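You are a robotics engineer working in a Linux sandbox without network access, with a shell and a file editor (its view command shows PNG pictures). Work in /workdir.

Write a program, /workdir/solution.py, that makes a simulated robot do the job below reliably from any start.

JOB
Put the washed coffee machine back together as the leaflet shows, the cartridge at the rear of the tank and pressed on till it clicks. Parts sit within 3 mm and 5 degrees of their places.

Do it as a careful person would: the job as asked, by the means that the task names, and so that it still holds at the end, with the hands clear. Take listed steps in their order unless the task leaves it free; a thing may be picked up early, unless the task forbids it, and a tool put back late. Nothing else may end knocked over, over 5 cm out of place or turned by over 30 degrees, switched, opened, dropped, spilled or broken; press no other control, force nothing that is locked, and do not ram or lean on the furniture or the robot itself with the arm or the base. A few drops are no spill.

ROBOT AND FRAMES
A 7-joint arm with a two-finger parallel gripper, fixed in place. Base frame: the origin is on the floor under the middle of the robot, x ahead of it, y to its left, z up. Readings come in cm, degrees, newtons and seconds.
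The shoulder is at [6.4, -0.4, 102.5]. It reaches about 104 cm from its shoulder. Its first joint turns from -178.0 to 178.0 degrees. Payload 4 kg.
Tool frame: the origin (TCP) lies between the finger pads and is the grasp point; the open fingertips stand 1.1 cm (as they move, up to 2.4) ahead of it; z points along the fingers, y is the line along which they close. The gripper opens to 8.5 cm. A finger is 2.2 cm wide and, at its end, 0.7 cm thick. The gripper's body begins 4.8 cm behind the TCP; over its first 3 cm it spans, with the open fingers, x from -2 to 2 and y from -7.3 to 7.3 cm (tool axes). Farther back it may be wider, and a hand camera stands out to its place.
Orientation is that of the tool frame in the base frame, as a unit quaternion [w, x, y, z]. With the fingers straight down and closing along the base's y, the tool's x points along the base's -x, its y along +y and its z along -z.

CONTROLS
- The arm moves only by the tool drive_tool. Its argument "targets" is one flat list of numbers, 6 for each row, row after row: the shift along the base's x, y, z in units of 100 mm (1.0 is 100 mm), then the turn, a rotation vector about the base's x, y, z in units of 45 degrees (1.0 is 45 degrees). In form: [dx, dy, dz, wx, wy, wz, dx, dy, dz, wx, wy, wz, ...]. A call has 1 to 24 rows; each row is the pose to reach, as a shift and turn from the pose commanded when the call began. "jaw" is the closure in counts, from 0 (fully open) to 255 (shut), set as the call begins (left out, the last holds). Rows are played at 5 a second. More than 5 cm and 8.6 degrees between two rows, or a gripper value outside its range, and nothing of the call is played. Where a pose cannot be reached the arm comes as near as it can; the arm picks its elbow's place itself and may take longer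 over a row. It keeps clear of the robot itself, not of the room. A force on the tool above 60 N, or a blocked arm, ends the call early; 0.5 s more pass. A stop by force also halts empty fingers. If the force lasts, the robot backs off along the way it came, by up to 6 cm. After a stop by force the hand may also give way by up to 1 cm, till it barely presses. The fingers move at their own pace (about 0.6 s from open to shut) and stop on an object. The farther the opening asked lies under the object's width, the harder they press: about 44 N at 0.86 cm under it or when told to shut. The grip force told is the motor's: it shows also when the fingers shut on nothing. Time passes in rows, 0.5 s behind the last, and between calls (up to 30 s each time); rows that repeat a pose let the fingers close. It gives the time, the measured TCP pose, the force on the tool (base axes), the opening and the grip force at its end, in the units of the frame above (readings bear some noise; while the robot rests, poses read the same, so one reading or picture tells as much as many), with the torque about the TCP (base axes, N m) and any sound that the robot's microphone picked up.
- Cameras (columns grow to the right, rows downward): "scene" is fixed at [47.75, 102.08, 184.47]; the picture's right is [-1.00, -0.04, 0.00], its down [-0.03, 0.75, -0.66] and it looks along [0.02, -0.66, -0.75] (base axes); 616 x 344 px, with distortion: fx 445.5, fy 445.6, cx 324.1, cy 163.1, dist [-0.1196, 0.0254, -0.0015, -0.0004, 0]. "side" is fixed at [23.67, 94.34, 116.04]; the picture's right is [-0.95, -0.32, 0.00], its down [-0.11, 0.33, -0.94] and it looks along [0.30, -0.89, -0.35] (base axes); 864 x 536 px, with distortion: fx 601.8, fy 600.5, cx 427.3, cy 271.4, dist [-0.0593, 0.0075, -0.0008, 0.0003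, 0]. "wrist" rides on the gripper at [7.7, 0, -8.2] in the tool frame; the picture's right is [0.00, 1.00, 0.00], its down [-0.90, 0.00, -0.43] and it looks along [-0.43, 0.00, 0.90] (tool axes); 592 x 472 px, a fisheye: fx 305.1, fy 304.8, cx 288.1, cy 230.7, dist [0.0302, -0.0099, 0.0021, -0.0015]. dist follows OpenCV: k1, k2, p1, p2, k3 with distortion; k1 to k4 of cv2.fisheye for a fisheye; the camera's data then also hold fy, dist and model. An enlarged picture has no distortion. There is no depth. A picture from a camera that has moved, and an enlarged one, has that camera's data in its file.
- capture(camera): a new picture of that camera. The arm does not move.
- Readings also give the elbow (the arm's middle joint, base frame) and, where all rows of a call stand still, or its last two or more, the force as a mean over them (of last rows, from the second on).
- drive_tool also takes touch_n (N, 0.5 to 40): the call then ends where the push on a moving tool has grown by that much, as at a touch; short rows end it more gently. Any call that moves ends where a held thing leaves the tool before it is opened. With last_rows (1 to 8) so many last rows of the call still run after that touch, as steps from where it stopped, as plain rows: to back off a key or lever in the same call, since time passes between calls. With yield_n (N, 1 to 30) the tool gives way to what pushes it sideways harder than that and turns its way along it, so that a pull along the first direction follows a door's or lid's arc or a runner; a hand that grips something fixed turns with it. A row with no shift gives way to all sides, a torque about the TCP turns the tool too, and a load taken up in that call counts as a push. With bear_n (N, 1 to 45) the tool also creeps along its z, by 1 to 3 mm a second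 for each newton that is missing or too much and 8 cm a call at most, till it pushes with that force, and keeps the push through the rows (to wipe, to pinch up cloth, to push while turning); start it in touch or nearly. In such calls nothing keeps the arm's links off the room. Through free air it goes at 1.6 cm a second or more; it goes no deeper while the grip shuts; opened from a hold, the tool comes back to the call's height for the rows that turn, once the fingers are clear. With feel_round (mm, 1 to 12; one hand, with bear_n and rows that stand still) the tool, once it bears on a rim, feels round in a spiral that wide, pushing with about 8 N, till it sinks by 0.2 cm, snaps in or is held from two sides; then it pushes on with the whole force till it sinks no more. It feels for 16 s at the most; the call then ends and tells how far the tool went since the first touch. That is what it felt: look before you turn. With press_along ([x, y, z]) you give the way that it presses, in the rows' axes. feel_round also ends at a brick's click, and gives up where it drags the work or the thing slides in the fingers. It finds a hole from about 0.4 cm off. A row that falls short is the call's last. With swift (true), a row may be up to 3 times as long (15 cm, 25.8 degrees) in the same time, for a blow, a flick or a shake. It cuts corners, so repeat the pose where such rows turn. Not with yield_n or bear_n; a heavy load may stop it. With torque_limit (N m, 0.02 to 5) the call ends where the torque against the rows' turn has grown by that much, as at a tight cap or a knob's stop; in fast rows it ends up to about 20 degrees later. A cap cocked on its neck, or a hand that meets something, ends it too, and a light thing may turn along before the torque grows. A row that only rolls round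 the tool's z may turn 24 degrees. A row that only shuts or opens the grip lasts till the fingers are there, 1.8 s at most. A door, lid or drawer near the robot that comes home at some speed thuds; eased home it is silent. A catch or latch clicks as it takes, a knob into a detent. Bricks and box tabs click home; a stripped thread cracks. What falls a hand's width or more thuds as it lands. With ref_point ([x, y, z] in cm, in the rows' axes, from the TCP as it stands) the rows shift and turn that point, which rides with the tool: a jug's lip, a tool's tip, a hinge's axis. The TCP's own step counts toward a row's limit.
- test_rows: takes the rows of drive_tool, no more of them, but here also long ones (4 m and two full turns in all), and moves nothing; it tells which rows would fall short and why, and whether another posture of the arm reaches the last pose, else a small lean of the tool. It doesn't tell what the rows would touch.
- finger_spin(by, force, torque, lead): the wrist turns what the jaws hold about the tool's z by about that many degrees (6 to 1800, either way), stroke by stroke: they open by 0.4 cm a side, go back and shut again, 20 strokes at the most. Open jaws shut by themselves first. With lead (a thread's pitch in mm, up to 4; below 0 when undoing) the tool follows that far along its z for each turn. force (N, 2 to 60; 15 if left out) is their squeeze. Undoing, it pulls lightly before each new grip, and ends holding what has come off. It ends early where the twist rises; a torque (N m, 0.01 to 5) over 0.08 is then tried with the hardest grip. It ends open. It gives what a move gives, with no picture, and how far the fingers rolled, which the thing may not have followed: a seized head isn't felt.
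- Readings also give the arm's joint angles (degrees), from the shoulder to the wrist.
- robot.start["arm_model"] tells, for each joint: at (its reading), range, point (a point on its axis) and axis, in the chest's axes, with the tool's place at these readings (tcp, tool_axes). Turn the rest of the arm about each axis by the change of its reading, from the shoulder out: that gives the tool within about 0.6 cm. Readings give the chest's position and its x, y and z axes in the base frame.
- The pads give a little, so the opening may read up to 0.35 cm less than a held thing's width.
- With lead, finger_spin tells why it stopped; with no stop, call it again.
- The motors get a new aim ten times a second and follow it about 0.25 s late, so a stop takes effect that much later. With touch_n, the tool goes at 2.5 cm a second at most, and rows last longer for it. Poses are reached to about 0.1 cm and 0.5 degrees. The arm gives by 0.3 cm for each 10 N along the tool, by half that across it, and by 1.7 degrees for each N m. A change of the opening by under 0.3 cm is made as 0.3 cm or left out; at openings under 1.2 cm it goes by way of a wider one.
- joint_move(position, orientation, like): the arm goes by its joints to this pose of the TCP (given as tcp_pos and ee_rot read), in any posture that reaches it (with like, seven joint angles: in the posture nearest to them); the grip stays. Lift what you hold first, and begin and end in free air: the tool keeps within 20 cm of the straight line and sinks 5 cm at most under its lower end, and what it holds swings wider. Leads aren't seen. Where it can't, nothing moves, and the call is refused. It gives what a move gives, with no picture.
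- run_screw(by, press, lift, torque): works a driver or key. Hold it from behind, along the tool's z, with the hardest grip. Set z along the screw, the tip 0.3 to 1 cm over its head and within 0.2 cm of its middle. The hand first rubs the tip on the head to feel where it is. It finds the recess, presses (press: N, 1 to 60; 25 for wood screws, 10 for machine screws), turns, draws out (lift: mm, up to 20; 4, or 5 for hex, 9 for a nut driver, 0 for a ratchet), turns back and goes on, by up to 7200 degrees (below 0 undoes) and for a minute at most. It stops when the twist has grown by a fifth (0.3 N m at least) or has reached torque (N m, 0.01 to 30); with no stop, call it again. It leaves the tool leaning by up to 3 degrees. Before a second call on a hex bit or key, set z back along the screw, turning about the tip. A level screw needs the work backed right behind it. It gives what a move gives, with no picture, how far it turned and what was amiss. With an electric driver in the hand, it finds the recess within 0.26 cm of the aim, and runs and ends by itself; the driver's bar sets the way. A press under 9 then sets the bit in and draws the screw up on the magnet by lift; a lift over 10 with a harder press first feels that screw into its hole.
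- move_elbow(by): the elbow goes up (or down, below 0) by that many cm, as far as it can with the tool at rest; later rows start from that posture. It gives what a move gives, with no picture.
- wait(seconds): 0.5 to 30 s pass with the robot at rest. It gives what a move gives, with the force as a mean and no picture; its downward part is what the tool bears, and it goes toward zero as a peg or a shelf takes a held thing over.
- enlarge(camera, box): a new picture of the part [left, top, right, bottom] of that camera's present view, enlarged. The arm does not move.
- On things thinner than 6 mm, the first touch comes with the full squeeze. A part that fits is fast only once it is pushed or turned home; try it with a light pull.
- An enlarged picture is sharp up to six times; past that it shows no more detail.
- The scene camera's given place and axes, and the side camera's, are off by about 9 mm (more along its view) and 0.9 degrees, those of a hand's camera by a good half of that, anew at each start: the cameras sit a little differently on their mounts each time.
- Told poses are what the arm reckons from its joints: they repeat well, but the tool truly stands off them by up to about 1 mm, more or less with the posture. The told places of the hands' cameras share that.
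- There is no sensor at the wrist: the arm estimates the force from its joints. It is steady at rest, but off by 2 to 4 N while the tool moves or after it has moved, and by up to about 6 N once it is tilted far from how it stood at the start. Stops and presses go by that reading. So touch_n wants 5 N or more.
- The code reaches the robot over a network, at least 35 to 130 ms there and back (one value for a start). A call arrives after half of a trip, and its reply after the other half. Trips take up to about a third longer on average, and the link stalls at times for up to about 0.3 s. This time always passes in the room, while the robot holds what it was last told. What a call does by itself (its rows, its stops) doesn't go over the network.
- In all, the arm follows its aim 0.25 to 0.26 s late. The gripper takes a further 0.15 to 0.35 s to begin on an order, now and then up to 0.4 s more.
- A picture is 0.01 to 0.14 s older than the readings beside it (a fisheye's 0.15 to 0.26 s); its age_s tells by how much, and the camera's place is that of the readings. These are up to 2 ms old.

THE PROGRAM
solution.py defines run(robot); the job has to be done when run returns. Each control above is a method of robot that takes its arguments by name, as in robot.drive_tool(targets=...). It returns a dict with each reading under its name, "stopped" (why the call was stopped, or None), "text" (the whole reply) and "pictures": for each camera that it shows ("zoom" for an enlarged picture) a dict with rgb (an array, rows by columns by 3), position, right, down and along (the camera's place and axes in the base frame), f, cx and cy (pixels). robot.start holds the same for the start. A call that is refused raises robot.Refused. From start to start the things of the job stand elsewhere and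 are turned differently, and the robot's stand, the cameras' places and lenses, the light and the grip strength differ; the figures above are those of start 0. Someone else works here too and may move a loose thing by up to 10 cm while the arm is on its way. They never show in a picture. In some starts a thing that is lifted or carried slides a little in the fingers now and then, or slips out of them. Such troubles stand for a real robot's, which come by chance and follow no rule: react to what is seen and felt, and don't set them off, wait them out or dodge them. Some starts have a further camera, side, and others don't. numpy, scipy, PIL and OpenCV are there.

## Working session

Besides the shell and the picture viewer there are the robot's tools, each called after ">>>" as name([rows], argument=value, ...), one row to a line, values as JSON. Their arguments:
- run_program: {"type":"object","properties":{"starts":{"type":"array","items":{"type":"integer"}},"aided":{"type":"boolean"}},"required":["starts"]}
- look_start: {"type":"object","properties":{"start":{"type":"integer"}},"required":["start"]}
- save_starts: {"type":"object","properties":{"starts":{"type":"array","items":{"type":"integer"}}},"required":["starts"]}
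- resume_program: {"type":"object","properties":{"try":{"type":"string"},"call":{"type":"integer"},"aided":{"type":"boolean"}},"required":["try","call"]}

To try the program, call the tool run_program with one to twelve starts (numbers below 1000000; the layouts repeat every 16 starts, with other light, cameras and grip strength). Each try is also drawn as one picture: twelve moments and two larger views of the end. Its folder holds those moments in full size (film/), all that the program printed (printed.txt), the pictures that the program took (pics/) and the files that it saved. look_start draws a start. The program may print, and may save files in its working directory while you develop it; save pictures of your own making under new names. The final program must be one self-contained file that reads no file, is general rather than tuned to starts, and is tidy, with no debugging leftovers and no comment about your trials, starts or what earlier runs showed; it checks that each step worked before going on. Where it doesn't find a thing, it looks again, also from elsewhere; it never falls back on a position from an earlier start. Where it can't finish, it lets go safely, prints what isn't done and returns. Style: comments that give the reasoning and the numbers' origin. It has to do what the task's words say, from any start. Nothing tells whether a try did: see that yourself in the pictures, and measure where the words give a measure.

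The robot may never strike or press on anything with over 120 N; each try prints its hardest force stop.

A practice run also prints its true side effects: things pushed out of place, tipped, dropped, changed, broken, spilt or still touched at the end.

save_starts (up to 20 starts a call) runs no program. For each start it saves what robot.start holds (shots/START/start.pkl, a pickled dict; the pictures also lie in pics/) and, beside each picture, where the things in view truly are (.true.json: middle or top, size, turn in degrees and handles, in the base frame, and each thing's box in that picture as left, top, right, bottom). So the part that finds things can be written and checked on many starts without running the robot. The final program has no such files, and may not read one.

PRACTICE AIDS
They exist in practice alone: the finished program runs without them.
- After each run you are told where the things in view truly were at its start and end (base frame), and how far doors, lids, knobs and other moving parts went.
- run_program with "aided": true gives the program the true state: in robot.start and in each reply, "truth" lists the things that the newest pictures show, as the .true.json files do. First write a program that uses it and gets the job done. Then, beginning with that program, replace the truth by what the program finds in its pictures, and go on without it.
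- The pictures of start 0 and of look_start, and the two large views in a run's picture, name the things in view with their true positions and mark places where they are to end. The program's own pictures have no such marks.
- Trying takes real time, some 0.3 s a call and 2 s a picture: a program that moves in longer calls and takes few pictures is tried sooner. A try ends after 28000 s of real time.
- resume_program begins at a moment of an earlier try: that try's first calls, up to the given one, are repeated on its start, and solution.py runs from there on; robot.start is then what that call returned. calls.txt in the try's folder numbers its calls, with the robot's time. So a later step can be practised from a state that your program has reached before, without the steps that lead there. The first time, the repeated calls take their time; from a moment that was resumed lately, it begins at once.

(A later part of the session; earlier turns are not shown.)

>>> run_program(starts=[1058,1059,1060,1061,1062,1063,1064,1065,1066,1067,1043,1055], aided=true)

```text
start 1058: the program ran to its end; ended at 88 s after 42 calls; force stops 0; side effects: none; picture: runs/026_start1058/film.png
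truly, at the start (base frame, cm): coffee machine middle [55.3, 1.0, 82.5], turned -75.0 degrees; water tank middle [75.4, 14.0, 79.0], turned -128.0 degrees; riser pipe middle [46.8, 35.6, 80.2], turned -102.0 degrees; tank lid middle [70.0, 25.4, 75.2], turned -94.0 degrees; coffee jug middle [60.9, -26.1, 78.0], turned -105.0 degrees; jug lid middle [63.7, -40.4, 75.1], turned -98.0 degrees; mixing tube middle [45.4, 28.8, 78.6], turned -102.0 degrees; basket bracket middle [38.0, -12.1, 75.4], turned -90.0 degrees; filter basket middle [35.9, -26.7, 77.0], turned 63.0 degrees; mesh filter middle [48.2, -21.9, 76.3], turned -85.0 degrees; basket lid middle [45.7, -44.0, 75.8], turned 172.0 degrees; outlet arm middle [37.3, 4.9, 75.2], turned 130.0 degrees; coffee scoop middle [33.7, 38.7, 74.9], turned 60.0 degrees; filter cartridge middle [52.8, 51.3, 75.3], turned -121.0 degrees; drying block middle [45.4, 28.8, 75.6], turned -102.0 degrees
truly, at the end (base frame, cm): coffee machine middle [55.3, 1.0, 82.5], turned -75.0 degrees; water tank middle [75.4, 14.0, 79.0], turned -128.0 degrees; riser pipe middle [46.8, 35.6, 80.2], turned -102.0 degrees; tank lid middle [70.0, 25.4, 75.2], turned -94.0 degrees; coffee jug middle [60.9, -26.1, 78.0], turned -105.0 degrees; jug lid middle [63.7, -40.4, 75.1], turned -98.0 degrees; mixing tube middle [45.4, 28.8, 78.6], turned -102.0 degrees; basket bracket middle [38.0, -12.1, 75.4], turned -90.0 degrees; filter basket middle [35.9, -26.7, 77.0], turned 63.0 degrees; mesh filter middle [48.2, -21.9, 76.3], turned -85.0 degrees; basket lid middle [45.7, -44.0, 75.8], turned 172.0 degrees; outlet arm middle [37.3, 4.9, 75.2], turned 130.0 degrees; coffee scoop middle [33.7, 38.7, 74.9], turned 60.0 degrees; filter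 cartridge middle [52.8, 51.3, 75.3], turned -121.0 degrees; drying block middle [45.4, 28.8, 75.6], turned -102.0 degrees
truly, parts that move: microwave start button slides from 0 (shut) to 2 (open) mm: -0 at the start, -0 to -0 on the way, -0 at the end
[40] Not done: tank, cartridge, pipe, tank lid, jug, jug lid, tube, bracket, basket, mesh, basket lid, scoop, outlet arm.
[42] OFF: tank [  1.15  22.78 -11.  ] yaw -53 tilt 0; cartridge [-40.73   7.4  -14.4 ] yaw 0 tilt 90; pipe [-27.12   0.74 -11.  ] yaw 0 tilt 0; tank lid [-11.26  20.51 -20.47] yaw -19 tilt 0; jug [20.79 -1.6  -2.63] yaw -30 tilt 0; jug lid [37.16 -2.6  -9.9 ] yaw 0 tilt 0; tube [-34.42  -2.37  -4.2 ] yaw 0 tilt 0; bracket [  5.58 -20.1  -13.99] yaw -15 tilt 0; basket [ 16.74 -25.91 -13.27] yaw 0 tilt 0; mesh [ 15.28 -12.79 -13.73] yaw 0 tilt 0; basket lid [ 36.08 -20.92 -18.73] yaw 0 tilt 0; scoop [-39.81  -5.91  -6.4 ] yaw 135 tilt 90; outlet arm [ -6.68 -16.38 -21.9 ] yaw -155 tilt 0
[42] calls 42 time 58.2 cpu 38

start 1059: the program ran to its end; ended at 93 s after 43 calls; force stops 0; side effects: none; picture: runs/026_start1059/film.png
truly, at the start (base frame, cm): coffee machine middle [69.2, 29.6, 82.5], turned -41.0 degrees; water tank middle [58.2, 47.9, 79.0], turned -60.0 degrees; riser pipe middle [29.5, 34.4, 80.2], turned -49.0 degrees; tank lid middle [47.3, 55.0, 75.2], turned -109.0 degrees; coffee jug middle [86.3, 11.6, 78.0], turned -52.0 degrees; jug lid middle [98.2, 5.9, 75.1], turned 136.0 degrees; mixing tube middle [34.2, 29.2, 78.6], turned -49.0 degrees; basket bracket middle [60.1, 4.7, 75.4], turned -45.0 degrees; filter basket middle [71.7, -7.2, 77.0], turned -40.0 degrees; mesh filter middle [67.1, 11.3, 76.3], turned -46.0 degrees; basket lid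 middle [88.8, -10.7, 75.8], turned -68.0 degrees; outlet arm middle [52.6, 21.8, 75.2], turned -41.0 degrees; coffee scoop middle [47.2, 11.9, 74.9], turned -31.0 degrees; filter cartridge middle [46.2, 39.3, 75.3], turned 59.0 degrees; drying block middle [34.2, 29.2, 75.6], turned -49.0 degrees
truly, at the end (base frame, cm): coffee machine middle [69.2, 29.6, 82.5], turned -41.0 degrees; water tank middle [58.2, 47.9, 79.0], turned -60.0 degrees; riser pipe middle [29.5, 34.4, 80.2], turned -49.0 degrees; tank lid middle [47.3, 55.0, 75.2], turned -109.0 degrees; coffee jug middle [86.3, 11.6, 78.0], turned -52.0 degrees; jug lid middle [98.2, 5.9, 75.1], turned 136.0 degrees; mixing tube middle [34.2, 29.2, 78.6], turned -49.0 degrees; basket bracket middle [60.1, 4.7, 75.4], turned -45.0 degrees; filter basket middle [71.7, -7.2, 77.0], turned -40.0 degrees; mesh filter middle [67.1, 11.3, 76.3], turned -46.0 degrees; basket lid middle [88.8, -10.7, 75.8], turned -68.0 degrees; outlet arm middle [52.6, 21.8, 75.2], turned -41.0 degrees; coffee scoop middle [47.2, 11.9, 74.9], turned -31.0 degrees; filter cartridge middle [46.2, 39.3, 75.3], turned 59.0 degrees; drying block middle [34.2, 29.2, 75.6], turned -49.0 degrees
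truly, parts that move: microwave start button slides from 0 (shut) to 2 (open) mm: -0 at the start, -0 to -0 on the way, -0 at the end
[41] Not done: tank, cartridge, pipe, tank lid, jug, jug lid, tube, bracket, basket, mesh, basket lid, scoop, outlet arm.
[43] OFF: tank [-11.81   6.59 -11.  ] yaw -19 tilt 0; cartridge [-15.22 -10.97 -14.4 ] yaw 0 tilt 90; pipe [-24.61 -22.42 -11.  ] yaw 0 tilt 0; tank lid [-24.69   4.8  -20.47] yaw -68 tilt 0; jug [17.88 -2.37 -2.63] yaw -11 tilt 0; jug lid [32.44  1.14 -9.9 ] yaw 0 tilt 0; tube [-31.15 -23.26  -4.2 ] yaw 0 tilt 0; bracket [  6.87 -24.76 -13.99] yaw -4 tilt 0; basket [ 21.03 -26.13 -13.27] yaw 0 tilt 0; mesh [  5.42 -15.19 -13.73] yaw 0 tilt 0; basket lid [ 36.33 -17.56 -18.73] yaw 0 tilt 0; scoop [ -2.79 -22.59  -6.4 ] yaw 10 tilt 90; outlet arm [ -5.66 -16.78 -21.9 ] yaw 0 tilt 0
[43] calls 43 time 63.5 cpu 38

start 1060: the program did not end by itself; ended at 68 s after 39 calls; force stops 0; side effects: none; picture: runs/026_start1060/film.png
truly, at the start (base frame, cm): coffee machine middle [68.0, 15.1, 82.5], turned -95.0 degrees; water tank middle [66.5, 40.1, 79.0], turned -86.0 degrees; riser pipe middle [46.9, 47.5, 80.2], turned -95.0 degrees; tank lid middle [67.2, 52.3, 75.2], turned -22.0 degrees; coffee jug middle [71.0, -6.4, 78.0], turned -90.0 degrees; jug lid middle [72.2, -24.0, 75.1], turned 141.0 degrees; mixing tube middle [46.4, 40.5, 78.6], turned -95.0 degrees; basket bracket middle [48.0, 1.4, 75.4], turned -88.0 degrees; filter basket middle [46.2, -16.8, 77.0], turned -128.0 degrees; mesh filter middle [58.5, -6.0, 76.3], turned -103.0 degrees; basket lid middle [59.5, -18.1, 75.8], turned -81.0 degrees; outlet arm middle [50.1, 18.6, 75.2], turned -62.0 degrees; coffee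 scoop middle [51.0, 46.5, 75.0], turned -11.0 degrees; filter cartridge middle [49.6, 62.5, 75.3], turned 122.0 degrees; drying block middle [46.4, 40.5, 75.6], turned -95.0 degrees
truly, at the end (base frame, cm): coffee machine middle [68.0, 15.1, 82.5], turned -95.0 degrees; water tank middle [66.5, 40.1, 79.0], turned -86.0 degrees; riser pipe middle [46.9, 47.5, 80.2], turned -95.0 degrees; tank lid middle [67.2, 52.3, 75.2], turned -22.0 degrees; coffee jug middle [71.0, -6.4, 78.0], turned -90.0 degrees; jug lid middle [72.2, -24.0, 75.1], turned 141.0 degrees; mixing tube middle [46.4, 40.5, 78.6], turned -95.0 degrees; basket bracket middle [48.0, 1.4, 75.4], turned -88.0 degrees; filter basket middle [46.2, -16.8, 77.0], turned -128.0 degrees; mesh filter middle [58.5, -6.0, 76.3], turned -103.0 degrees; basket lid middle [59.5, -18.1, 75.8], turned -81.0 degrees; outlet arm middle [50.1, 18.6, 75.2], turned -62.0 degrees; coffee scoop middle [51.0, 46.5, 75.0], turned -11.0 degrees; filter cartridge middle [49.6, 62.5, 75.3], turned 122.0 degrees; leaflet middle [95.0, -5.7, 87.3], turned -84.0 degrees

start 1061: the program ran to its end; ended at 90 s after 41 calls; force stops 0; side effects: none; picture: runs/026_start1061/film.png
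truly, at the start (base frame, cm): coffee machine middle [54.5, 1.5, 82.5], turned -90.0 degrees; water tank middle [61.8, 20.2, 79.0], turned 82.0 degrees; riser pipe middle [36.3, 34.7, 80.2], turned -93.0 degrees; tank lid middle [68.9, 32.4, 75.2], turned 2.0 degrees; coffee jug middle [62.4, -20.2, 78.0], turned -93.0 degrees; jug lid middle [62.5, -33.7, 75.1], turned -101.0 degrees; mixing tube middle [36.0, 27.8, 78.6], turned -93.0 degrees; basket bracket middle [41.3, -12.5, 75.4], turned -87.0 degrees; filter basket middle [37.2, -38.5, 77.0], turned 12.0 degrees; mesh filter middle [67.1, -47.3, 76.3], turned -128.0 degrees; basket lid middle [49.9, -28.6, 75.8], turned -77.0 degrees; outlet arm middle [37.9, 6.5, 75.2], turned -15.0 degrees; coffee scoop middle [66.6, 3.0, 74.9], turned 23.0 degrees; filter cartridge middle [46.9, 23.0, 75.3], turned 79.0 degrees
truly, at the end (base frame, cm): coffee machine middle [54.5, 1.5, 82.5], turned -90.0 degrees; water tank middle [61.8, 20.2, 79.0], turned 82.0 degrees; riser pipe middle [36.3, 34.7, 80.2], turned -93.0 degrees; tank lid middle [68.9, 32.4, 75.2], turned 2.0 degrees; coffee jug middle [62.4, -20.2, 78.0], turned -93.0 degrees; jug lid middle [62.5, -33.7, 75.1], turned -101.0 degrees; mixing tube middle [36.0, 27.8, 78.6], turned -93.0 degrees; basket bracket middle [41.3, -12.5, 75.4], turned -87.0 degrees; filter basket middle [37.2, -38.5, 77.0], turned 12.0 degrees; mesh filter middle [67.1, -47.3, 76.3], turned -128.0 degrees; basket lid middle [49.9, -28.6, 75.8], turned -77.0 degrees; outlet arm middle [37.9, 6.5, 75.2], turned -15.0 degrees; coffee scoop middle [66.6, 3.0, 74.9], turned 23.0 degrees; filter cartridge middle [46.9, 23.0, 75.3], turned 79.0 degrees; drying block middle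 [36.0, 27.8, 75.6], turned -93.0 degrees; leaflet middle [84.6, -7.1, 87.3], turned -90.0 degrees
truly, parts that move: microwave start button slides from 0 (shut) to 2 (open) mm: -0 at the start, -0 to -0 on the way, -0 at the end
[39] Not done: tank, cartridge, pipe, tank lid, jug, jug lid, tube, bracket, basket, mesh, basket lid, scoop, outlet arm.
[41] OFF: tank [-10.2   7.3 -11. ] yaw 172 tilt 0; cartridge [-13.  -10.8 -14.4] yaw 0 tilt 90; pipe [-24.7 -18.2 -11. ] yaw 0 tilt 0; tank lid [-22.4   14.4  -20.47] yaw -88 tilt 0; jug [14.87  7.9  -2.63] yaw -3 tilt 0; jug lid [30.2  8.  -9.9] yaw 0 tilt 0; tube [-31.3 -18.5  -4.2] yaw 0 tilt 0; bracket [ 11.4  -13.2  -13.99] yaw 3 tilt 0; basket [ 35.   -17.3  -13.27] yaw 0 tilt 0; mesh [ 43.8   12.6  -13.73] yaw 0 tilt 0; basket lid [ 25.2   -4.6  -18.73] yaw 0 tilt 0; scoop [ 0.7 17.3 -6.4] yaw 113 tilt 90; outlet arm [ -3.25 -16.6  -21.9 ] yaw 75 tilt 0
[41] calls 41 time 59.3 cpu 39

start 1062: the program ran to its end; ended at 95 s after 43 calls; force stops 0; side effects: none; picture: runs/026_start1062/film.png
truly, at the start (base frame, cm): coffee machine middle [67.3, 10.4, 82.5], turned 92.0 degrees; water tank middle [83.9, 12.6, 79.0], turned -13.0 degrees; riser pipe middle [49.9, 41.8, 80.2], turned -96.0 degrees; tank lid middle [86.4, 30.0, 75.2], turned -83.0 degrees; coffee jug middle [75.8, -11.3, 78.0], turned -78.0 degrees; jug lid middle [67.5, -42.5, 75.1], turned -105.0 degrees; mixing tube middle [49.2, 34.8, 78.6], turned -96.0 degrees; basket bracket middle [54.0, -11.6, 75.4], turned -92.0 degrees; filter basket middle [49.6, -31.3, 77.0], turned 144.0 degrees; mesh filter middle [64.2, -9.7, 76.3], turned 85.0 degrees; basket lid middle [67.5, -25.7, 75.8], turned 170.0 degrees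; outlet arm middle [51.5, 10.4, 75.2], turned -134.0 degrees; coffee scoop middle [54.0, 20.8, 74.9], turned -62.0 degrees; filter cartridge middle [64.7, 35.7, 75.3], turned 75.0 degrees; drying block middle [49.2, 34.8, 75.6], turned -96.0 degrees
truly, at the end (base frame, cm): coffee machine middle [67.3, 10.4, 82.5], turned 92.0 degrees; water tank middle [83.9, 12.6, 79.0], turned -13.0 degrees; riser pipe middle [49.9, 41.8, 80.2], turned -96.0 degrees; tank lid middle [86.4, 30.0, 75.2], turned -83.0 degrees; coffee jug middle [75.8, -11.3, 78.0], turned -78.0 degrees; jug lid middle [67.5, -42.5, 75.1], turned -105.0 degrees; mixing tube middle [49.2, 34.8, 78.6], turned -96.0 degrees; basket bracket middle [54.0, -11.6, 75.4], turned -92.0 degrees; filter basket middle [49.6, -31.3, 77.0], turned 144.0 degrees; mesh filter middle [64.2, -9.7, 76.3], turned 85.0 degrees; basket lid middle [67.5, -25.7, 75.8], turned 170.0 degrees; outlet arm middle [51.5, 10.4, 75.2], turned -134.0 degrees; coffee scoop middle [54.0, 20.8, 74.9], turned -62.0 degrees; filter cartridge middle [64.7, 35.7, 75.3], turned 75.0 degrees; drying block middle [49.2, 34.8, 75.6], turned -96.0 degrees
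truly, parts that move: microwave start button slides from 0 (shut) to 2 (open) mm: -0 at the start, -0 to -0 on the way, -0 at the end
[41] Not done: tank, cartridge, pipe, tank lid, jug, jug lid, tube, bracket, basket, mesh, basket lid, scoop, outlet arm.
[43] OFF: tank [ 10.12 -16.67 -11.  ] yaw -105 tilt 0; cartridge [ 33.88  -1.48 -14.4 ] yaw 0 tilt 90; pipe [ 40.49  16.29 -11.  ] yaw 0 tilt 0; tank lid [ 27.42 -19.77 -20.47] yaw 5 tilt 0; jug [-28.82  -7.74  -2.63] yaw -170 tilt 0; jug lid [-57.87   1.65  -9.9 ] yaw 0 tilt 0; tube [20.02 17.24 -4.2 ] yaw 0 tilt 0; bracket [-24.12  14.06 -13.99] yaw 176 tilt 0; basket [-46.06  19.14 -13.27] yaw 0 tilt 0; mesh [-24.98   3.8  -13.73] yaw 0 tilt 0; basket lid [-40.98   1.06 -18.73] yaw 0 tilt 0; scoop [13.06 18.13 -6.4 ] yaw -154 tilt 90; outlet arm [  2.3   15.79 -21.9 ] yaw 134 tilt 0
[43] calls 43 time 64.9 cpu 38

start 1063: the program ran to its end; ended at 90 s after 42 calls; force stops 0; side effects: none; picture: runs/026_start1063/film.png
truly, at the start (base frame, cm): coffee machine middle [50.3, 38.7, 82.5], turned -34.0 degrees; water tank middle [40.1, 59.4, 79.0], turned -155.0 degrees; riser pipe middle [15.1, 52.1, 80.2], turned -46.0 degrees; tank lid middle [27.6, 74.7, 75.2], turned 67.0 degrees; coffee jug middle [75.7, 29.1, 78.0], turned -43.0 degrees; jug lid middle [87.2, 16.7, 75.1], turned 92.0 degrees; mixing tube middle [20.0, 47.0, 78.6], turned -46.0 degrees; basket bracket middle [47.7, 16.2, 75.4], turned -49.0 degrees; filter basket middle [57.8, 2.3, 77.0], turned 85.0 degrees; mesh filter middle [64.9, 22.6, 76.3], turned 127.0 degrees; basket lid middle [74.7, 7.5, 75.8], turned -110.0 degrees; outlet arm middle [31.0, 27.3, 75.2], turned 137.0 degrees; coffee scoop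 middle [33.8, 31.9, 74.9], turned -133.0 degrees; filter cartridge middle [21.9, 58.7, 75.3], turned -112.0 degrees; drying block middle [20.0, 47.0, 75.6], turned -46.0 degrees
truly, at the end (base frame, cm): coffee machine middle [50.3, 38.7, 82.5], turned -34.0 degrees; water tank middle [40.1, 59.4, 79.0], turned -155.0 degrees; riser pipe middle [15.1, 52.1, 80.2], turned -46.0 degrees; tank lid middle [27.6, 74.7, 75.2], turned 67.0 degrees; coffee jug middle [75.7, 29.1, 78.0], turned -43.0 degrees; jug lid middle [87.2, 16.7, 75.1], turned 92.0 degrees; mixing tube middle [20.0, 47.0, 78.6], turned -46.0 degrees; basket bracket middle [47.7, 16.2, 75.4], turned -49.0 degrees; filter basket middle [57.8, 2.3, 77.0], turned 85.0 degrees; mesh filter middle [64.9, 22.6, 76.3], turned 127.0 degrees; basket lid middle [74.7, 7.5, 75.8], turned -110.0 degrees; outlet arm middle [31.0, 27.3, 75.2], turned 137.0 degrees; coffee scoop middle [33.8, 31.9, 74.9], turned -133.0 degrees; filter cartridge middle [21.9, 58.7, 75.3], turned -112.0 degrees; drying block middle [20.0, 47.0, 75.6], turned -46.0 degrees
truly, parts that move: microwave start button slides from 0 (shut) to 2 (open) mm: -0 at the start, -0 to -0 on the way, -0 at the end
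[40] Not done: tank, cartridge, pipe, tank lid, jug, jug lid, tube, bracket, basket, mesh, basket lid, scoop, outlet arm.
[42] OFF: tank [-11.53  11.46 -11.  ] yaw -121 tilt 0; cartridge [-26.23  -2.5  -14.4 ] yaw 0 tilt 90; pipe [-28.18  -8.57 -11.  ] yaw 0 tilt 0; tank lid [-30.45  17.15 -20.47] yaw -79 tilt 0; jug [19.59  6.24 -2.63] yaw -9 tilt 0; jug lid [37.89  2.4  -9.9 ] yaw 0 tilt 0; tube [-34.76 -10.06  -4.2 ] yaw 0 tilt 0; bracket [  7.83 -20.11 -13.99] yaw -15 tilt 0; basket [ 21.57 -25.98 -13.27] yaw 0 tilt 0; mesh [ 16.11  -5.18 -13.73] yaw 0 tilt 0; basket lid [ 32.78 -12.22 -18.73] yaw 0 tilt 0; scoop [-7.68 -9.66 -6.4 ] yaw -99 tilt 90; outlet arm [ -7.88 -20.24 -21.9 ] yaw 171 tilt 0
[42] calls 42 time 59.8 cpu 39

start 1064: the program ran to its end; ended at 95 s after 41 calls; force stops 0; side effects: none; picture: runs/026_start1064/film.png
truly, at the start (base frame, cm): coffee machine middle [61.1, 0.8, 82.5], turned -74.0 degrees; water tank middle [59.5, 23.9, 79.0], turned -176.0 degrees; riser pipe middle [44.8, 22.8, 80.2], turned -85.0 degrees; tank lid middle [75.7, 34.5, 75.2], turned -146.0 degrees; coffee jug middle [65.9, -22.5, 78.0], turned -94.0 degrees; jug lid middle [66.0, -35.0, 75.1], turned -90.0 degrees; mixing tube middle [45.4, 15.9, 78.6], turned -85.0 degrees; basket bracket middle [42.3, -3.2, 75.4], turned -91.0 degrees; filter basket middle [38.8, -26.5, 77.0], turned 29.0 degrees; mesh filter middle [61.4, -49.7, 76.3], turned 155.0 degrees; basket lid middle [53.1, -37.1, 75.8], turned -68.0 degrees; outlet arm middle [51.2, 44.0, 75.2], turned 120.0 degrees; coffee scoop middle [38.9, 39.9, 74.9], turned 151.0 degrees; filter cartridge middle [40.4, 33.2, 75.3], turned -104.0 degrees; drying block middle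 [45.4, 15.9, 75.6], turned -85.0 degrees
truly, at the end (base frame, cm): coffee machine middle [61.1, 0.8, 82.5], turned -74.0 degrees; water tank middle [59.5, 23.9, 79.0], turned -176.0 degrees; riser pipe middle [44.8, 22.8, 80.2], turned -85.0 degrees; tank lid middle [75.7, 34.5, 75.2], turned -146.0 degrees; coffee jug middle [65.9, -22.5, 78.0], turned -94.0 degrees; jug lid middle [66.0, -35.0, 75.1], turned -90.0 degrees; mixing tube middle [45.4, 15.9, 78.6], turned -85.0 degrees; basket bracket middle [42.3, -3.2, 75.4], turned -91.0 degrees; filter basket middle [38.8, -26.5, 77.0], turned 29.0 degrees; mesh filter middle [61.4, -49.7, 76.3], turned 155.0 degrees; basket lid middle [53.1, -37.1, 75.8], turned -68.0 degrees; outlet arm middle [51.2, 44.0, 75.2], turned 120.0 degrees; coffee scoop middle [38.9, 39.9, 74.9], turned 151.0 degrees; filter cartridge middle [40.4, 33.2, 75.3], turned -104.0 degrees; drying block middle [45.4, 15.9, 75.6], turned -85.0 degrees
truly, parts that move: microwave start button slides from 0 (shut) to 2 (open) mm: -0 at the start, -0 to -0 on the way, -0 at the end
[39] Not done: tank, cartridge, pipe, tank lid, jug, jug lid, tube, bracket, basket, mesh, basket lid, scoop, outlet arm.
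[41] OFF: tank [-14.15   4.83 -11.  ] yaw -102 tilt 0; cartridge [-28.35 -14.17 -14.4 ] yaw 0 tilt 90; pipe [-17.14  -9.6  -11.  ] yaw 0 tilt 0; tank lid [-19.87  23.32 -20.47] yaw -72 tilt 0; jug [16.89 -1.81 -2.63] yaw -20 tilt 0; jug lid [30.76 -5.16 -9.9 ] yaw 0 tilt 0; tube [-23.84 -10.93  -4.2 ] yaw 0 tilt 0; bracket [ -3.93 -19.17 -13.99] yaw -17 tilt 0; basket [ 15.1  -28.96 -13.27] yaw 0 tilt 0; mesh [ 43.63 -13.63 -13.73] yaw 0 tilt 0; basket lid [ 29.33 -18.14 -18.73] yaw 0 tilt 0; scoop [-41.5   -5.36  -6.4 ] yaw -135 tilt 90; outlet arm [-42.51   2.39 -21.9 ] yaw -166 tilt 0
[41] calls 41 time 64.5 cpu 38

start 1065: the program ran to its end; ended at 95 s after 41 calls; force stops 0; side effects: none; picture: runs/026_start1065/film.png
truly, at the start (base frame, cm): coffee machine middle [64.0, 2.1, 82.5], turned -80.0 degrees; water tank middle [63.4, 24.7, 79.0], turned 97.0 degrees; riser pipe middle [51.1, 34.0, 80.2], turned -89.0 degrees; tank lid middle [62.8, 35.5, 75.2], turned -61.0 degrees; coffee jug middle [72.3, -24.5, 78.0], turned 74.0 degrees; jug lid middle [52.4, -46.1, 75.1], turned -46.0 degrees; mixing tube middle [51.2, 27.0, 78.6], turned -89.0 degrees; basket bracket middle [47.6, -12.8, 75.4], turned -91.0 degrees; filter basket middle [46.1, -28.9, 77.0], turned -10.0 degrees; mesh filter middle [48.2, 7.4, 76.3], turned 147.0 degrees; basket lid middle [59.3, -30.9, 75.8], turned 94.0 degrees; outlet arm middle [42.8, 36.7, 75.2], turned 92.0 degrees; coffee scoop middle [76.3, 25.1, 74.9], turned 96.0 degrees; filter cartridge middle [61.1, 47.0, 75.3], turned -154.0 degrees; drying block middle [51.2, 27.0, 75.6], turned -89.0 degrees
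truly, at the end (base frame, cm): coffee machine middle [64.0, 2.1, 82.5], turned -80.0 degrees; water tank middle [63.4, 24.7, 79.0], turned 97.0 degrees; riser pipe middle [51.1, 34.0, 80.2], turned -89.0 degrees; tank lid middle [62.8, 35.5, 75.2], turned -61.0 degrees; coffee jug middle [72.3, -24.5, 78.0], turned 74.0 degrees; jug lid middle [52.4, -46.1, 75.1], turned -46.0 degrees; mixing tube middle [51.2, 27.0, 78.6], turned -89.0 degrees; basket bracket middle [47.6, -12.8, 75.4], turned -91.0 degrees; filter basket middle [46.1, -28.9, 77.0], turned -10.0 degrees; mesh filter middle [48.2, 7.4, 76.3], turned 147.0 degrees; basket lid middle [59.3, -30.9, 75.8], turned 94.0 degrees; outlet arm middle [42.8, 36.7, 75.2], turned 92.0 degrees; coffee scoop middle [76.3, 25.1, 74.9], turned 96.0 degrees; filter cartridge middle [61.1, 47.0, 75.3], turned -154.0 degrees; drying block middle [51.2, 27.0, 75.6], turned -89.0 degrees
truly, parts that move: microwave start button slides from 0 (shut) to 2 (open) mm: -0 at the start, -0 to -0 on the way, -0 at the end
[39] Not done: tank, cartridge, pipe, tank lid, jug, jug lid, tube, bracket, basket, mesh, basket lid, scoop, outlet arm.
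[41] OFF: tank [-13.86   3.33 -11.  ] yaw 177 tilt 0; cartridge [-36.22   1.74 -14.4 ] yaw 0 tilt 90; pipe [-25.16  -7.16 -11.  ] yaw 0 tilt 0; tank lid [-24.6    4.62 -20.47] yaw 19 tilt 0; jug [20.8   3.55 -2.63] yaw 154 tilt 0; jug lid [ 40.45 -19.79  -9.9 ] yaw 0 tilt 0; tube [-31.74  -8.28  -4.2 ] yaw 0 tilt 0; bracket [  9.23 -18.74 -13.99] yaw -11 tilt 0; basket [ 22.42 -23.01 -13.27] yaw 0 tilt 0; mesh [-12.96 -14.64 -13.73] yaw 0 tilt 0; basket lid [ 26.78 -10.36 -18.73] yaw 0 tilt 0; scoop [-18.31  21.31  -6.4 ] yaw 176 tilt 90; outlet arm [-36.01 -14.87 -21.9 ] yaw 172 tilt 0
[41] calls 41 time 65.3 cpu 37

start 1066: the program ran to its end; ended at 94 s after 41 calls; force stops 0; side effects: none; picture: runs/026_start1066/film.png
truly, at the start (base frame, cm): coffee machine middle [59.4, -6.3, 82.5], turned -92.0 degrees; water tank middle [59.0, 15.4, 79.0], turned -98.0 degrees; riser pipe middle [42.6, 33.8, 80.2], turned -98.0 degrees; tank lid middle [72.1, 31.0, 75.2], turned 95.0 degrees; coffee jug middle [63.6, -32.6, 78.0], turned -172.0 degrees; jug lid middle [66.9, -45.8, 75.1], turned -67.0 degrees; mixing tube middle [41.7, 26.9, 78.6], turned -98.0 degrees; basket bracket middle [40.5, -17.8, 75.4], turned -147.0 degrees; filter basket middle [44.6, -32.5, 77.0], turned -70.0 degrees; mesh filter middle [42.3, 1.2, 76.3], turned -84.0 degrees; basket lid middle [52.9, -45.1, 75.8], turned -96.0 degrees; outlet arm middle [75.8, 15.7, 75.2], turned 81.0 degrees; coffee scoop middle [49.8, 13.2, 74.9], turned -3.0 degrees; filter cartridge middle [65.9, 40.6, 75.3], turned -52.0 degrees; drying block middle [41.7, 26.9, 75.6], turned -98.0 degrees
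truly, at the end (base frame, cm): coffee machine middle [59.4, -6.3, 82.5], turned -92.0 degrees; water tank middle [59.0, 15.4, 79.0], turned -98.0 degrees; riser pipe middle [42.6, 33.8, 80.2], turned -98.0 degrees; tank lid middle [72.1, 31.0, 75.2], turned 95.0 degrees; coffee jug middle [63.6, -32.6, 78.0], turned -172.0 degrees; jug lid middle [66.9, -45.8, 75.1], turned -67.0 degrees; mixing tube middle [41.7, 26.9, 78.6], turned -98.0 degrees; basket bracket middle [40.5, -17.8, 75.4], turned -147.0 degrees; filter basket middle [44.6, -32.5, 77.0], turned -70.0 degrees; mesh filter middle [42.3, 1.2, 76.3], turned -84.0 degrees; basket lid middle [52.9, -45.1, 75.8], turned -96.0 degrees; outlet arm middle [75.8, 15.7, 75.2], turned 81.0 degrees; coffee scoop middle [49.8, 13.2, 74.9], turned -3.0 degrees; filter cartridge middle [65.9, 40.6, 75.3], turned -52.0 degrees; leaflet middle [86.4, -19.8, 87.3], turned -94.0 degrees
truly, parts that move: microwave start button slides from 0 (shut) to 2 (open) mm: -0 at the start, -0 to -0 on the way, -0 at the end
[39] Not done: tank, cartridge, pipe, tank lid, jug, jug lid, tube, bracket, basket, mesh, basket lid, scoop, outlet arm.
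[41] OFF: tank [-13.17  -1.16 -11.  ] yaw -6 tilt 0; cartridge [-38.6    1.66 -14.4 ] yaw 0 tilt 90; pipe [-30.99 -18.19 -11.  ] yaw 0 tilt 0; tank lid [-29.22  11.39 -20.47] yaw 7 tilt 0; jug [19.3   5.12 -2.63] yaw -80 tilt 0; jug lid [34.21  8.87 -9.9 ] yaw 0 tilt 0; tube [-37.56 -18.85  -4.2 ] yaw 0 tilt 0; bracket [  9.56 -18.49 -13.99] yaw -55 tilt 0; basket [ 21.7  -13.88 -13.27] yaw 0 tilt 0; mesh [-11.9  -17.35 -13.73] yaw 0 tilt 0; basket lid [ 34.1   -5.14 -18.73] yaw 0 tilt 0; scoop [-16.95  -5.07  -6.4 ] yaw 89 tilt 90; outlet arm [-20.81  15.62 -21.9 ] yaw 173 tilt 0
[41] calls 41 time 63.9 cpu 39

start 1067: the program ran to its end; ended at 88 s after 42 calls; force stops 0; side effects: none; picture: runs/026_start1067/film.png
truly, at the start (base frame, cm): coffee machine middle [55.3, 41.6, 82.5], turned -49.0 degrees; water tank middle [39.2, 52.9, 79.0], turned 149.0 degrees; riser pipe middle [18.0, 51.6, 80.2], turned -40.0 degrees; tank lid middle [35.5, 70.0, 75.2], turned -26.0 degrees; coffee jug middle [77.2, 29.6, 78.0], turned -69.0 degrees; jug lid middle [84.6, 13.1, 75.1], turned 99.0 degrees; mixing tube middle [23.3, 47.1, 78.6], turned -40.0 degrees; basket bracket middle [47.3, 18.2, 75.4], turned -47.0 degrees; filter basket middle [59.3, 4.7, 77.0], turned -75.0 degrees; mesh filter middle [63.8, 20.8, 76.3], turned -63.0 degrees; basket lid middle [73.8, -4.2, 75.8], turned -175.0 degrees; outlet arm middle [36.6, 30.7, 75.2], turned -171.0 degrees; coffee scoop middle [6.9, 58.1, 74.9], turned 58.0 degrees; filter cartridge middle [15.4, 66.5, 75.3], turned -176.0 degrees; drying block middle [23.3, 47.1, 75.6], turned -40.0 degrees
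truly, at the end (base frame, cm): coffee machine middle [55.3, 41.6, 82.5], turned -49.0 degrees; water tank middle [39.2, 52.9, 79.0], turned 149.0 degrees; riser pipe middle [18.0, 51.6, 80.2], turned -40.0 degrees; tank lid middle [35.5, 70.0, 75.2], turned -26.0 degrees; coffee jug middle [77.2, 29.6, 78.0], turned -69.0 degrees; jug lid middle [84.6, 13.1, 75.1], turned 99.0 degrees; mixing tube middle [23.3, 47.1, 78.6], turned -40.0 degrees; basket bracket middle [47.3, 18.2, 75.4], turned -47.0 degrees; filter basket middle [59.3, 4.7, 77.0], turned -75.0 degrees; mesh filter middle [63.8, 20.8, 76.3], turned -63.0 degrees; basket lid middle [73.8, -4.2, 75.8], turned -175.0 degrees; outlet arm middle [36.6, 30.7, 75.2], turned -171.0 degrees; coffee scoop middle [6.9, 58.1, 74.9], turned 58.0 degrees; filter cartridge middle [15.4, 66.5, 75.3], turned -176.0 degrees; leaflet middle [81.2, 55.0, 87.3], turned -43.0 degrees; drying block middle [23.3, 47.1, 75.6], turned -40.0 degrees
truly, parts that move: microwave start button slides from 0 (shut) to 2 (open) mm: -0 at the start, -0 to -0 on the way, -0 at the end
[40] Not done: tank, cartridge, pipe, tank lid, jug, jug lid, tube, bracket, basket, mesh, basket lid, scoop, outlet arm.
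[42] OFF: tank [-10.59  -4.74 -11.  ] yaw -162 tilt 0; cartridge [-36.47 -16.98 -14.4 ] yaw 0 tilt 90; pipe [-23.52 -21.59 -11.  ] yaw 0 tilt 0; tank lid [-25.92   3.69 -20.47] yaw 23 tilt 0; jug [16.59  8.66 -2.63] yaw -20 tilt 0; jug lid [35.73  3.42 -9.9 ] yaw 0 tilt 0; tube [-30.14 -20.54  -4.2 ] yaw 0 tilt 0; bracket [  9.82 -21.39 -13.99] yaw 2 tilt 0; basket [ 25.47 -21.19 -13.27] yaw 0 tilt 0; mesh [ 16.27  -7.23 -13.73] yaw 0 tilt 0; basket lid [ 41.8  -16.09 -18.73] yaw 0 tilt 0; scoop [-42.01 -20.5   -6.4 ] yaw 107 tilt 90; outlet arm [ -2.29 -21.26 -21.9 ] yaw -122 tilt 0
[42] calls 42 time 58.8 cpu 37

start 1043: the program ran to its end; ended at 96 s after 43 calls; force stops 0; side effects: none; picture: runs/026_start1043/film.png
truly, at the start (base frame, cm): coffee machine middle [69.2, 29.6, 82.5], turned -41.0 degrees; water tank middle [58.2, 47.9, 79.0], turned -60.0 degrees; riser pipe middle [29.5, 34.4, 80.2], turned -49.0 degrees; tank lid middle [47.3, 55.0, 75.2], turned -109.0 degrees; coffee jug middle [86.3, 11.6, 78.0], turned -52.0 degrees; jug lid middle [98.2, 5.9, 75.1], turned 136.0 degrees; mixing tube middle [34.2, 29.2, 78.6], turned -49.0 degrees; basket bracket middle [60.1, 4.7, 75.4], turned -45.0 degrees; filter basket middle [71.7, -7.2, 77.0], turned -40.0 degrees; mesh filter middle [67.1, 11.3, 76.3], turned -46.0 degrees; basket lid middle [88.8, -10.7, 75.8], turned -68.0 degrees; outlet arm middle [52.6, 21.8, 75.2], turned -41.0 degrees; coffee scoop middle [47.2, 11.9, 74.9], turned -31.0 degrees; filter cartridge middle [46.2, 39.3, 75.3], turned 59.0 degrees; drying block middle [34.2, 29.2, 75.6], turned -49.0 degrees
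truly, at the end (base frame, cm): coffee machine middle [69.2, 29.6, 82.5], turned -41.0 degrees; water tank middle [58.2, 47.9, 79.0], turned -60.0 degrees; riser pipe middle [29.5, 34.4, 80.2], turned -49.0 degrees; tank lid middle [47.3, 55.0, 75.2], turned -109.0 degrees; coffee jug middle [86.3, 11.6, 78.0], turned -52.0 degrees; jug lid middle [98.2, 5.9, 75.1], turned 136.0 degrees; mixing tube middle [34.2, 29.2, 78.6], turned -49.0 degrees; basket bracket middle [60.1, 4.7, 75.4], turned -45.0 degrees; filter basket middle [71.7, -7.2, 77.0], turned -40.0 degrees; mesh filter middle [67.1, 11.3, 76.3], turned -46.0 degrees; basket lid middle [88.8, -10.7, 75.8], turned -68.0 degrees; outlet arm middle [52.6, 21.8, 75.2], turned -41.0 degrees; coffee scoop middle [47.2, 11.9, 74.9], turned -31.0 degrees; filter cartridge middle [46.2, 39.3, 75.3], turned 59.0 degrees; drying block middle [34.2, 29.2, 75.6], turned -49.0 degrees
[41] Not done: tank, cartridge, pipe, tank lid, jug, jug lid, tube, bracket, basket, mesh, basket lid, scoop, outlet arm.
[43] OFF: tank [-11.81   6.59 -11.  ] yaw -19 tilt 0; cartridge [-15.22 -10.97 -14.4 ] yaw 0 tilt 90; pipe [-24.61 -22.42 -11.  ] yaw 0 tilt 0; tank lid [-24.69   4.8  -20.47] yaw -68 tilt 0; jug [17.88 -2.37 -2.63] yaw -11 tilt 0; jug lid [32.44  1.14 -9.9 ] yaw 0 tilt 0; tube [-31.15 -23.26  -4.2 ] yaw 0 tilt 0; bracket [  6.87 -24.76 -13.99] yaw -4 tilt 0; basket [ 21.03 -26.13 -13.27] yaw 0 tilt 0; mesh [  5.42 -15.19 -13.73] yaw 0 tilt 0; basket lid [ 36.33 -17.56 -18.73] yaw 0 tilt 0; scoop [ -2.79 -22.59  -6.4 ] yaw 10 tilt 90; outlet arm [ -5.66 -16.78 -21.9 ] yaw 0 tilt 0
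[43] calls 43 time 66.2 cpu 41

start 1055: the program ran to its end; ended at 94 s after 42 calls; force stops 0; side effects: none; picture: runs/026_start1055/film.png
truly, at the start (base frame, cm): coffee machine middle [79.1, 17.0, 82.5], turned -1.0 degrees; water tank middle [65.7, 32.5, 79.0], turned -149.0 degrees; riser pipe middle [50.7, 38.3, 80.2], turned -95.0 degrees; tank lid middle [71.3, 50.3, 75.2], turned -40.0 degrees; coffee jug middle [70.8, -20.9, 78.0], turned -67.0 degrees; jug lid middle [74.4, -40.6, 75.1], turned -56.0 degrees; mixing tube middle [50.1, 31.3, 78.6], turned -95.0 degrees; basket bracket middle [65.5, -0.7, 75.4], turned 20.0 degrees; filter basket middle [43.8, -12.1, 77.0], turned 35.0 degrees; mesh filter middle [57.5, -15.0, 76.3], turned -103.0 degrees; basket lid middle [52.7, -38.3, 75.8], turned 56.0 degrees; outlet arm middle [53.5, 8.3, 75.2], turned -98.0 degrees; coffee scoop middle [40.4, 20.0, 74.9], turned -49.0 degrees; filter cartridge middle [56.1, 51.5, 75.3], turned 101.0 degrees
truly, at the end (base frame, cm): coffee machine middle [79.1, 17.0, 82.5], turned -1.0 degrees; water tank middle [65.7, 32.5, 79.0], turned -149.0 degrees; riser pipe middle [50.7, 38.3, 80.2], turned -95.0 degrees; tank lid middle [71.3, 50.3, 75.2], turned -40.0 degrees; coffee jug middle [70.8, -20.9, 78.0], turned -67.0 degrees; jug lid middle [74.4, -40.6, 75.1], turned -56.0 degrees; mixing tube middle [50.1, 31.3, 78.6], turned -95.0 degrees; basket bracket middle [65.5, -0.7, 75.4], turned 20.0 degrees; filter basket middle [43.8, -12.1, 77.0], turned 35.0 degrees; mesh filter middle [57.5, -15.0, 76.3], turned -103.0 degrees; basket lid middle [52.7, -38.3, 75.8], turned 56.0 degrees; outlet arm middle [53.5,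 8.3, 75.2], turned -98.0 degrees; coffee scoop middle [40.4, 20.0, 74.9], turned -49.0 degrees; filter cartridge middle [56.1, 51.5, 75.3], turned 101.0 degrees; leaflet middle [93.2, -16.9, 87.3], turned -84.0 degrees
truly, parts that move: microwave start button slides from 0 (shut) to 2 (open) mm: -0 at the start, -0 to -0 on the way, -0 at the end
[40] Not done: tank, cartridge, pipe, tank lid, jug, jug lid, tube, bracket, basket, mesh, basket lid, scoop, outlet arm.
[42] OFF: tank [ -5.17  15.26 -11.  ] yaw -148 tilt 0; cartridge [-15.1   30.89 -14.4 ] yaw 0 tilt 90; pipe [-20.27  20.8  -11.  ] yaw 0 tilt 0; tank lid [  0.12  33.16 -20.47] yaw -39 tilt 0; jug [-14.47 -38.04  -2.63] yaw -66 tilt 0; jug lid [ -8.69 -57.67  -9.9 ] yaw 0 tilt 0; tube [-34.25  13.79  -4.2 ] yaw 0 tilt 0; bracket [-15.88 -17.93 -13.99] yaw 21 tilt 0; basket [-39.79 -29.71 -13.27] yaw 0 tilt 0; mesh [-26.04 -32.37 -13.73] yaw 0 tilt 0; basket lid [-30.33 -55.75 -18.73] yaw 0 tilt 0; scoop [-36.55   7.52  -6.4 ] yaw -48 tilt 90; outlet arm [-23.69  -9.15 -21.9 ] yaw -97 tilt 0
[42] calls 42 time 63.4 cpu 38
```

```bash
cd /workdir; ls runs/026_start1060; cat runs/026_start1060/printed.txt; tail -3 runs/026_start1060/log.txt | cut -c1-200; tail -3 runs/026_start1060/calls.txt | cut -c1-200; dmesg 2>/dev/null | tail -3; cat /sys/fs/cgroup/memory.events /sys/fs/cgroup/memory.max /sys/fs/cgroup/memory.peak 2>/dev/null; free -m; df -h /workdir | tail -1
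```

```text
calls.txt
film
film.png
log.txt
pics
printed.txt
solution.py
[  39   68.3]   fit tank sup 0.38 n 454 moved [0.16 0.14 0.  ] [ 0.    0.   -3.97]
[  39   68.3]  < find True tank: d[ 0.02 -0.11  0.09] yaw -0.3 tilt 0.0/0 (2.0s)
[  39   68.3]  > find cartridge
37 67.3 s joint_move
38 68.3 s drive_tool
39 68.3 s enlarge
               total        used        free      shared  buff/cache   available
Mem:            3984         370        3477          13         363        3614
Swap:              0           0           0
/dev/vda        252G   13G   69G  16% /
```

```bash
cd /workdir && ls && wc -l src/*.py && ls runs | tail -5
```

```text
base.py
build.py
dev
dump.py
dv
dvd
dvn
explore1.py
explore2.py
explore3.py
explore4.py
explore5.py
lg
mocks
mont.py
pics
runs
shots
solution.py
src
start0
tmp
   241 src/a_geometry.py
   248 src/b_parts.py
   480 src/c_vision.py
   220 src/d_arm.py
   174 src/e_scene.py
   249 src/f_plan.py
   485 src/g_look.py
   444 src/h_job.py
  2541 total
026_start1063
026_start1064
026_start1065
026_start1066
026_start1067
```

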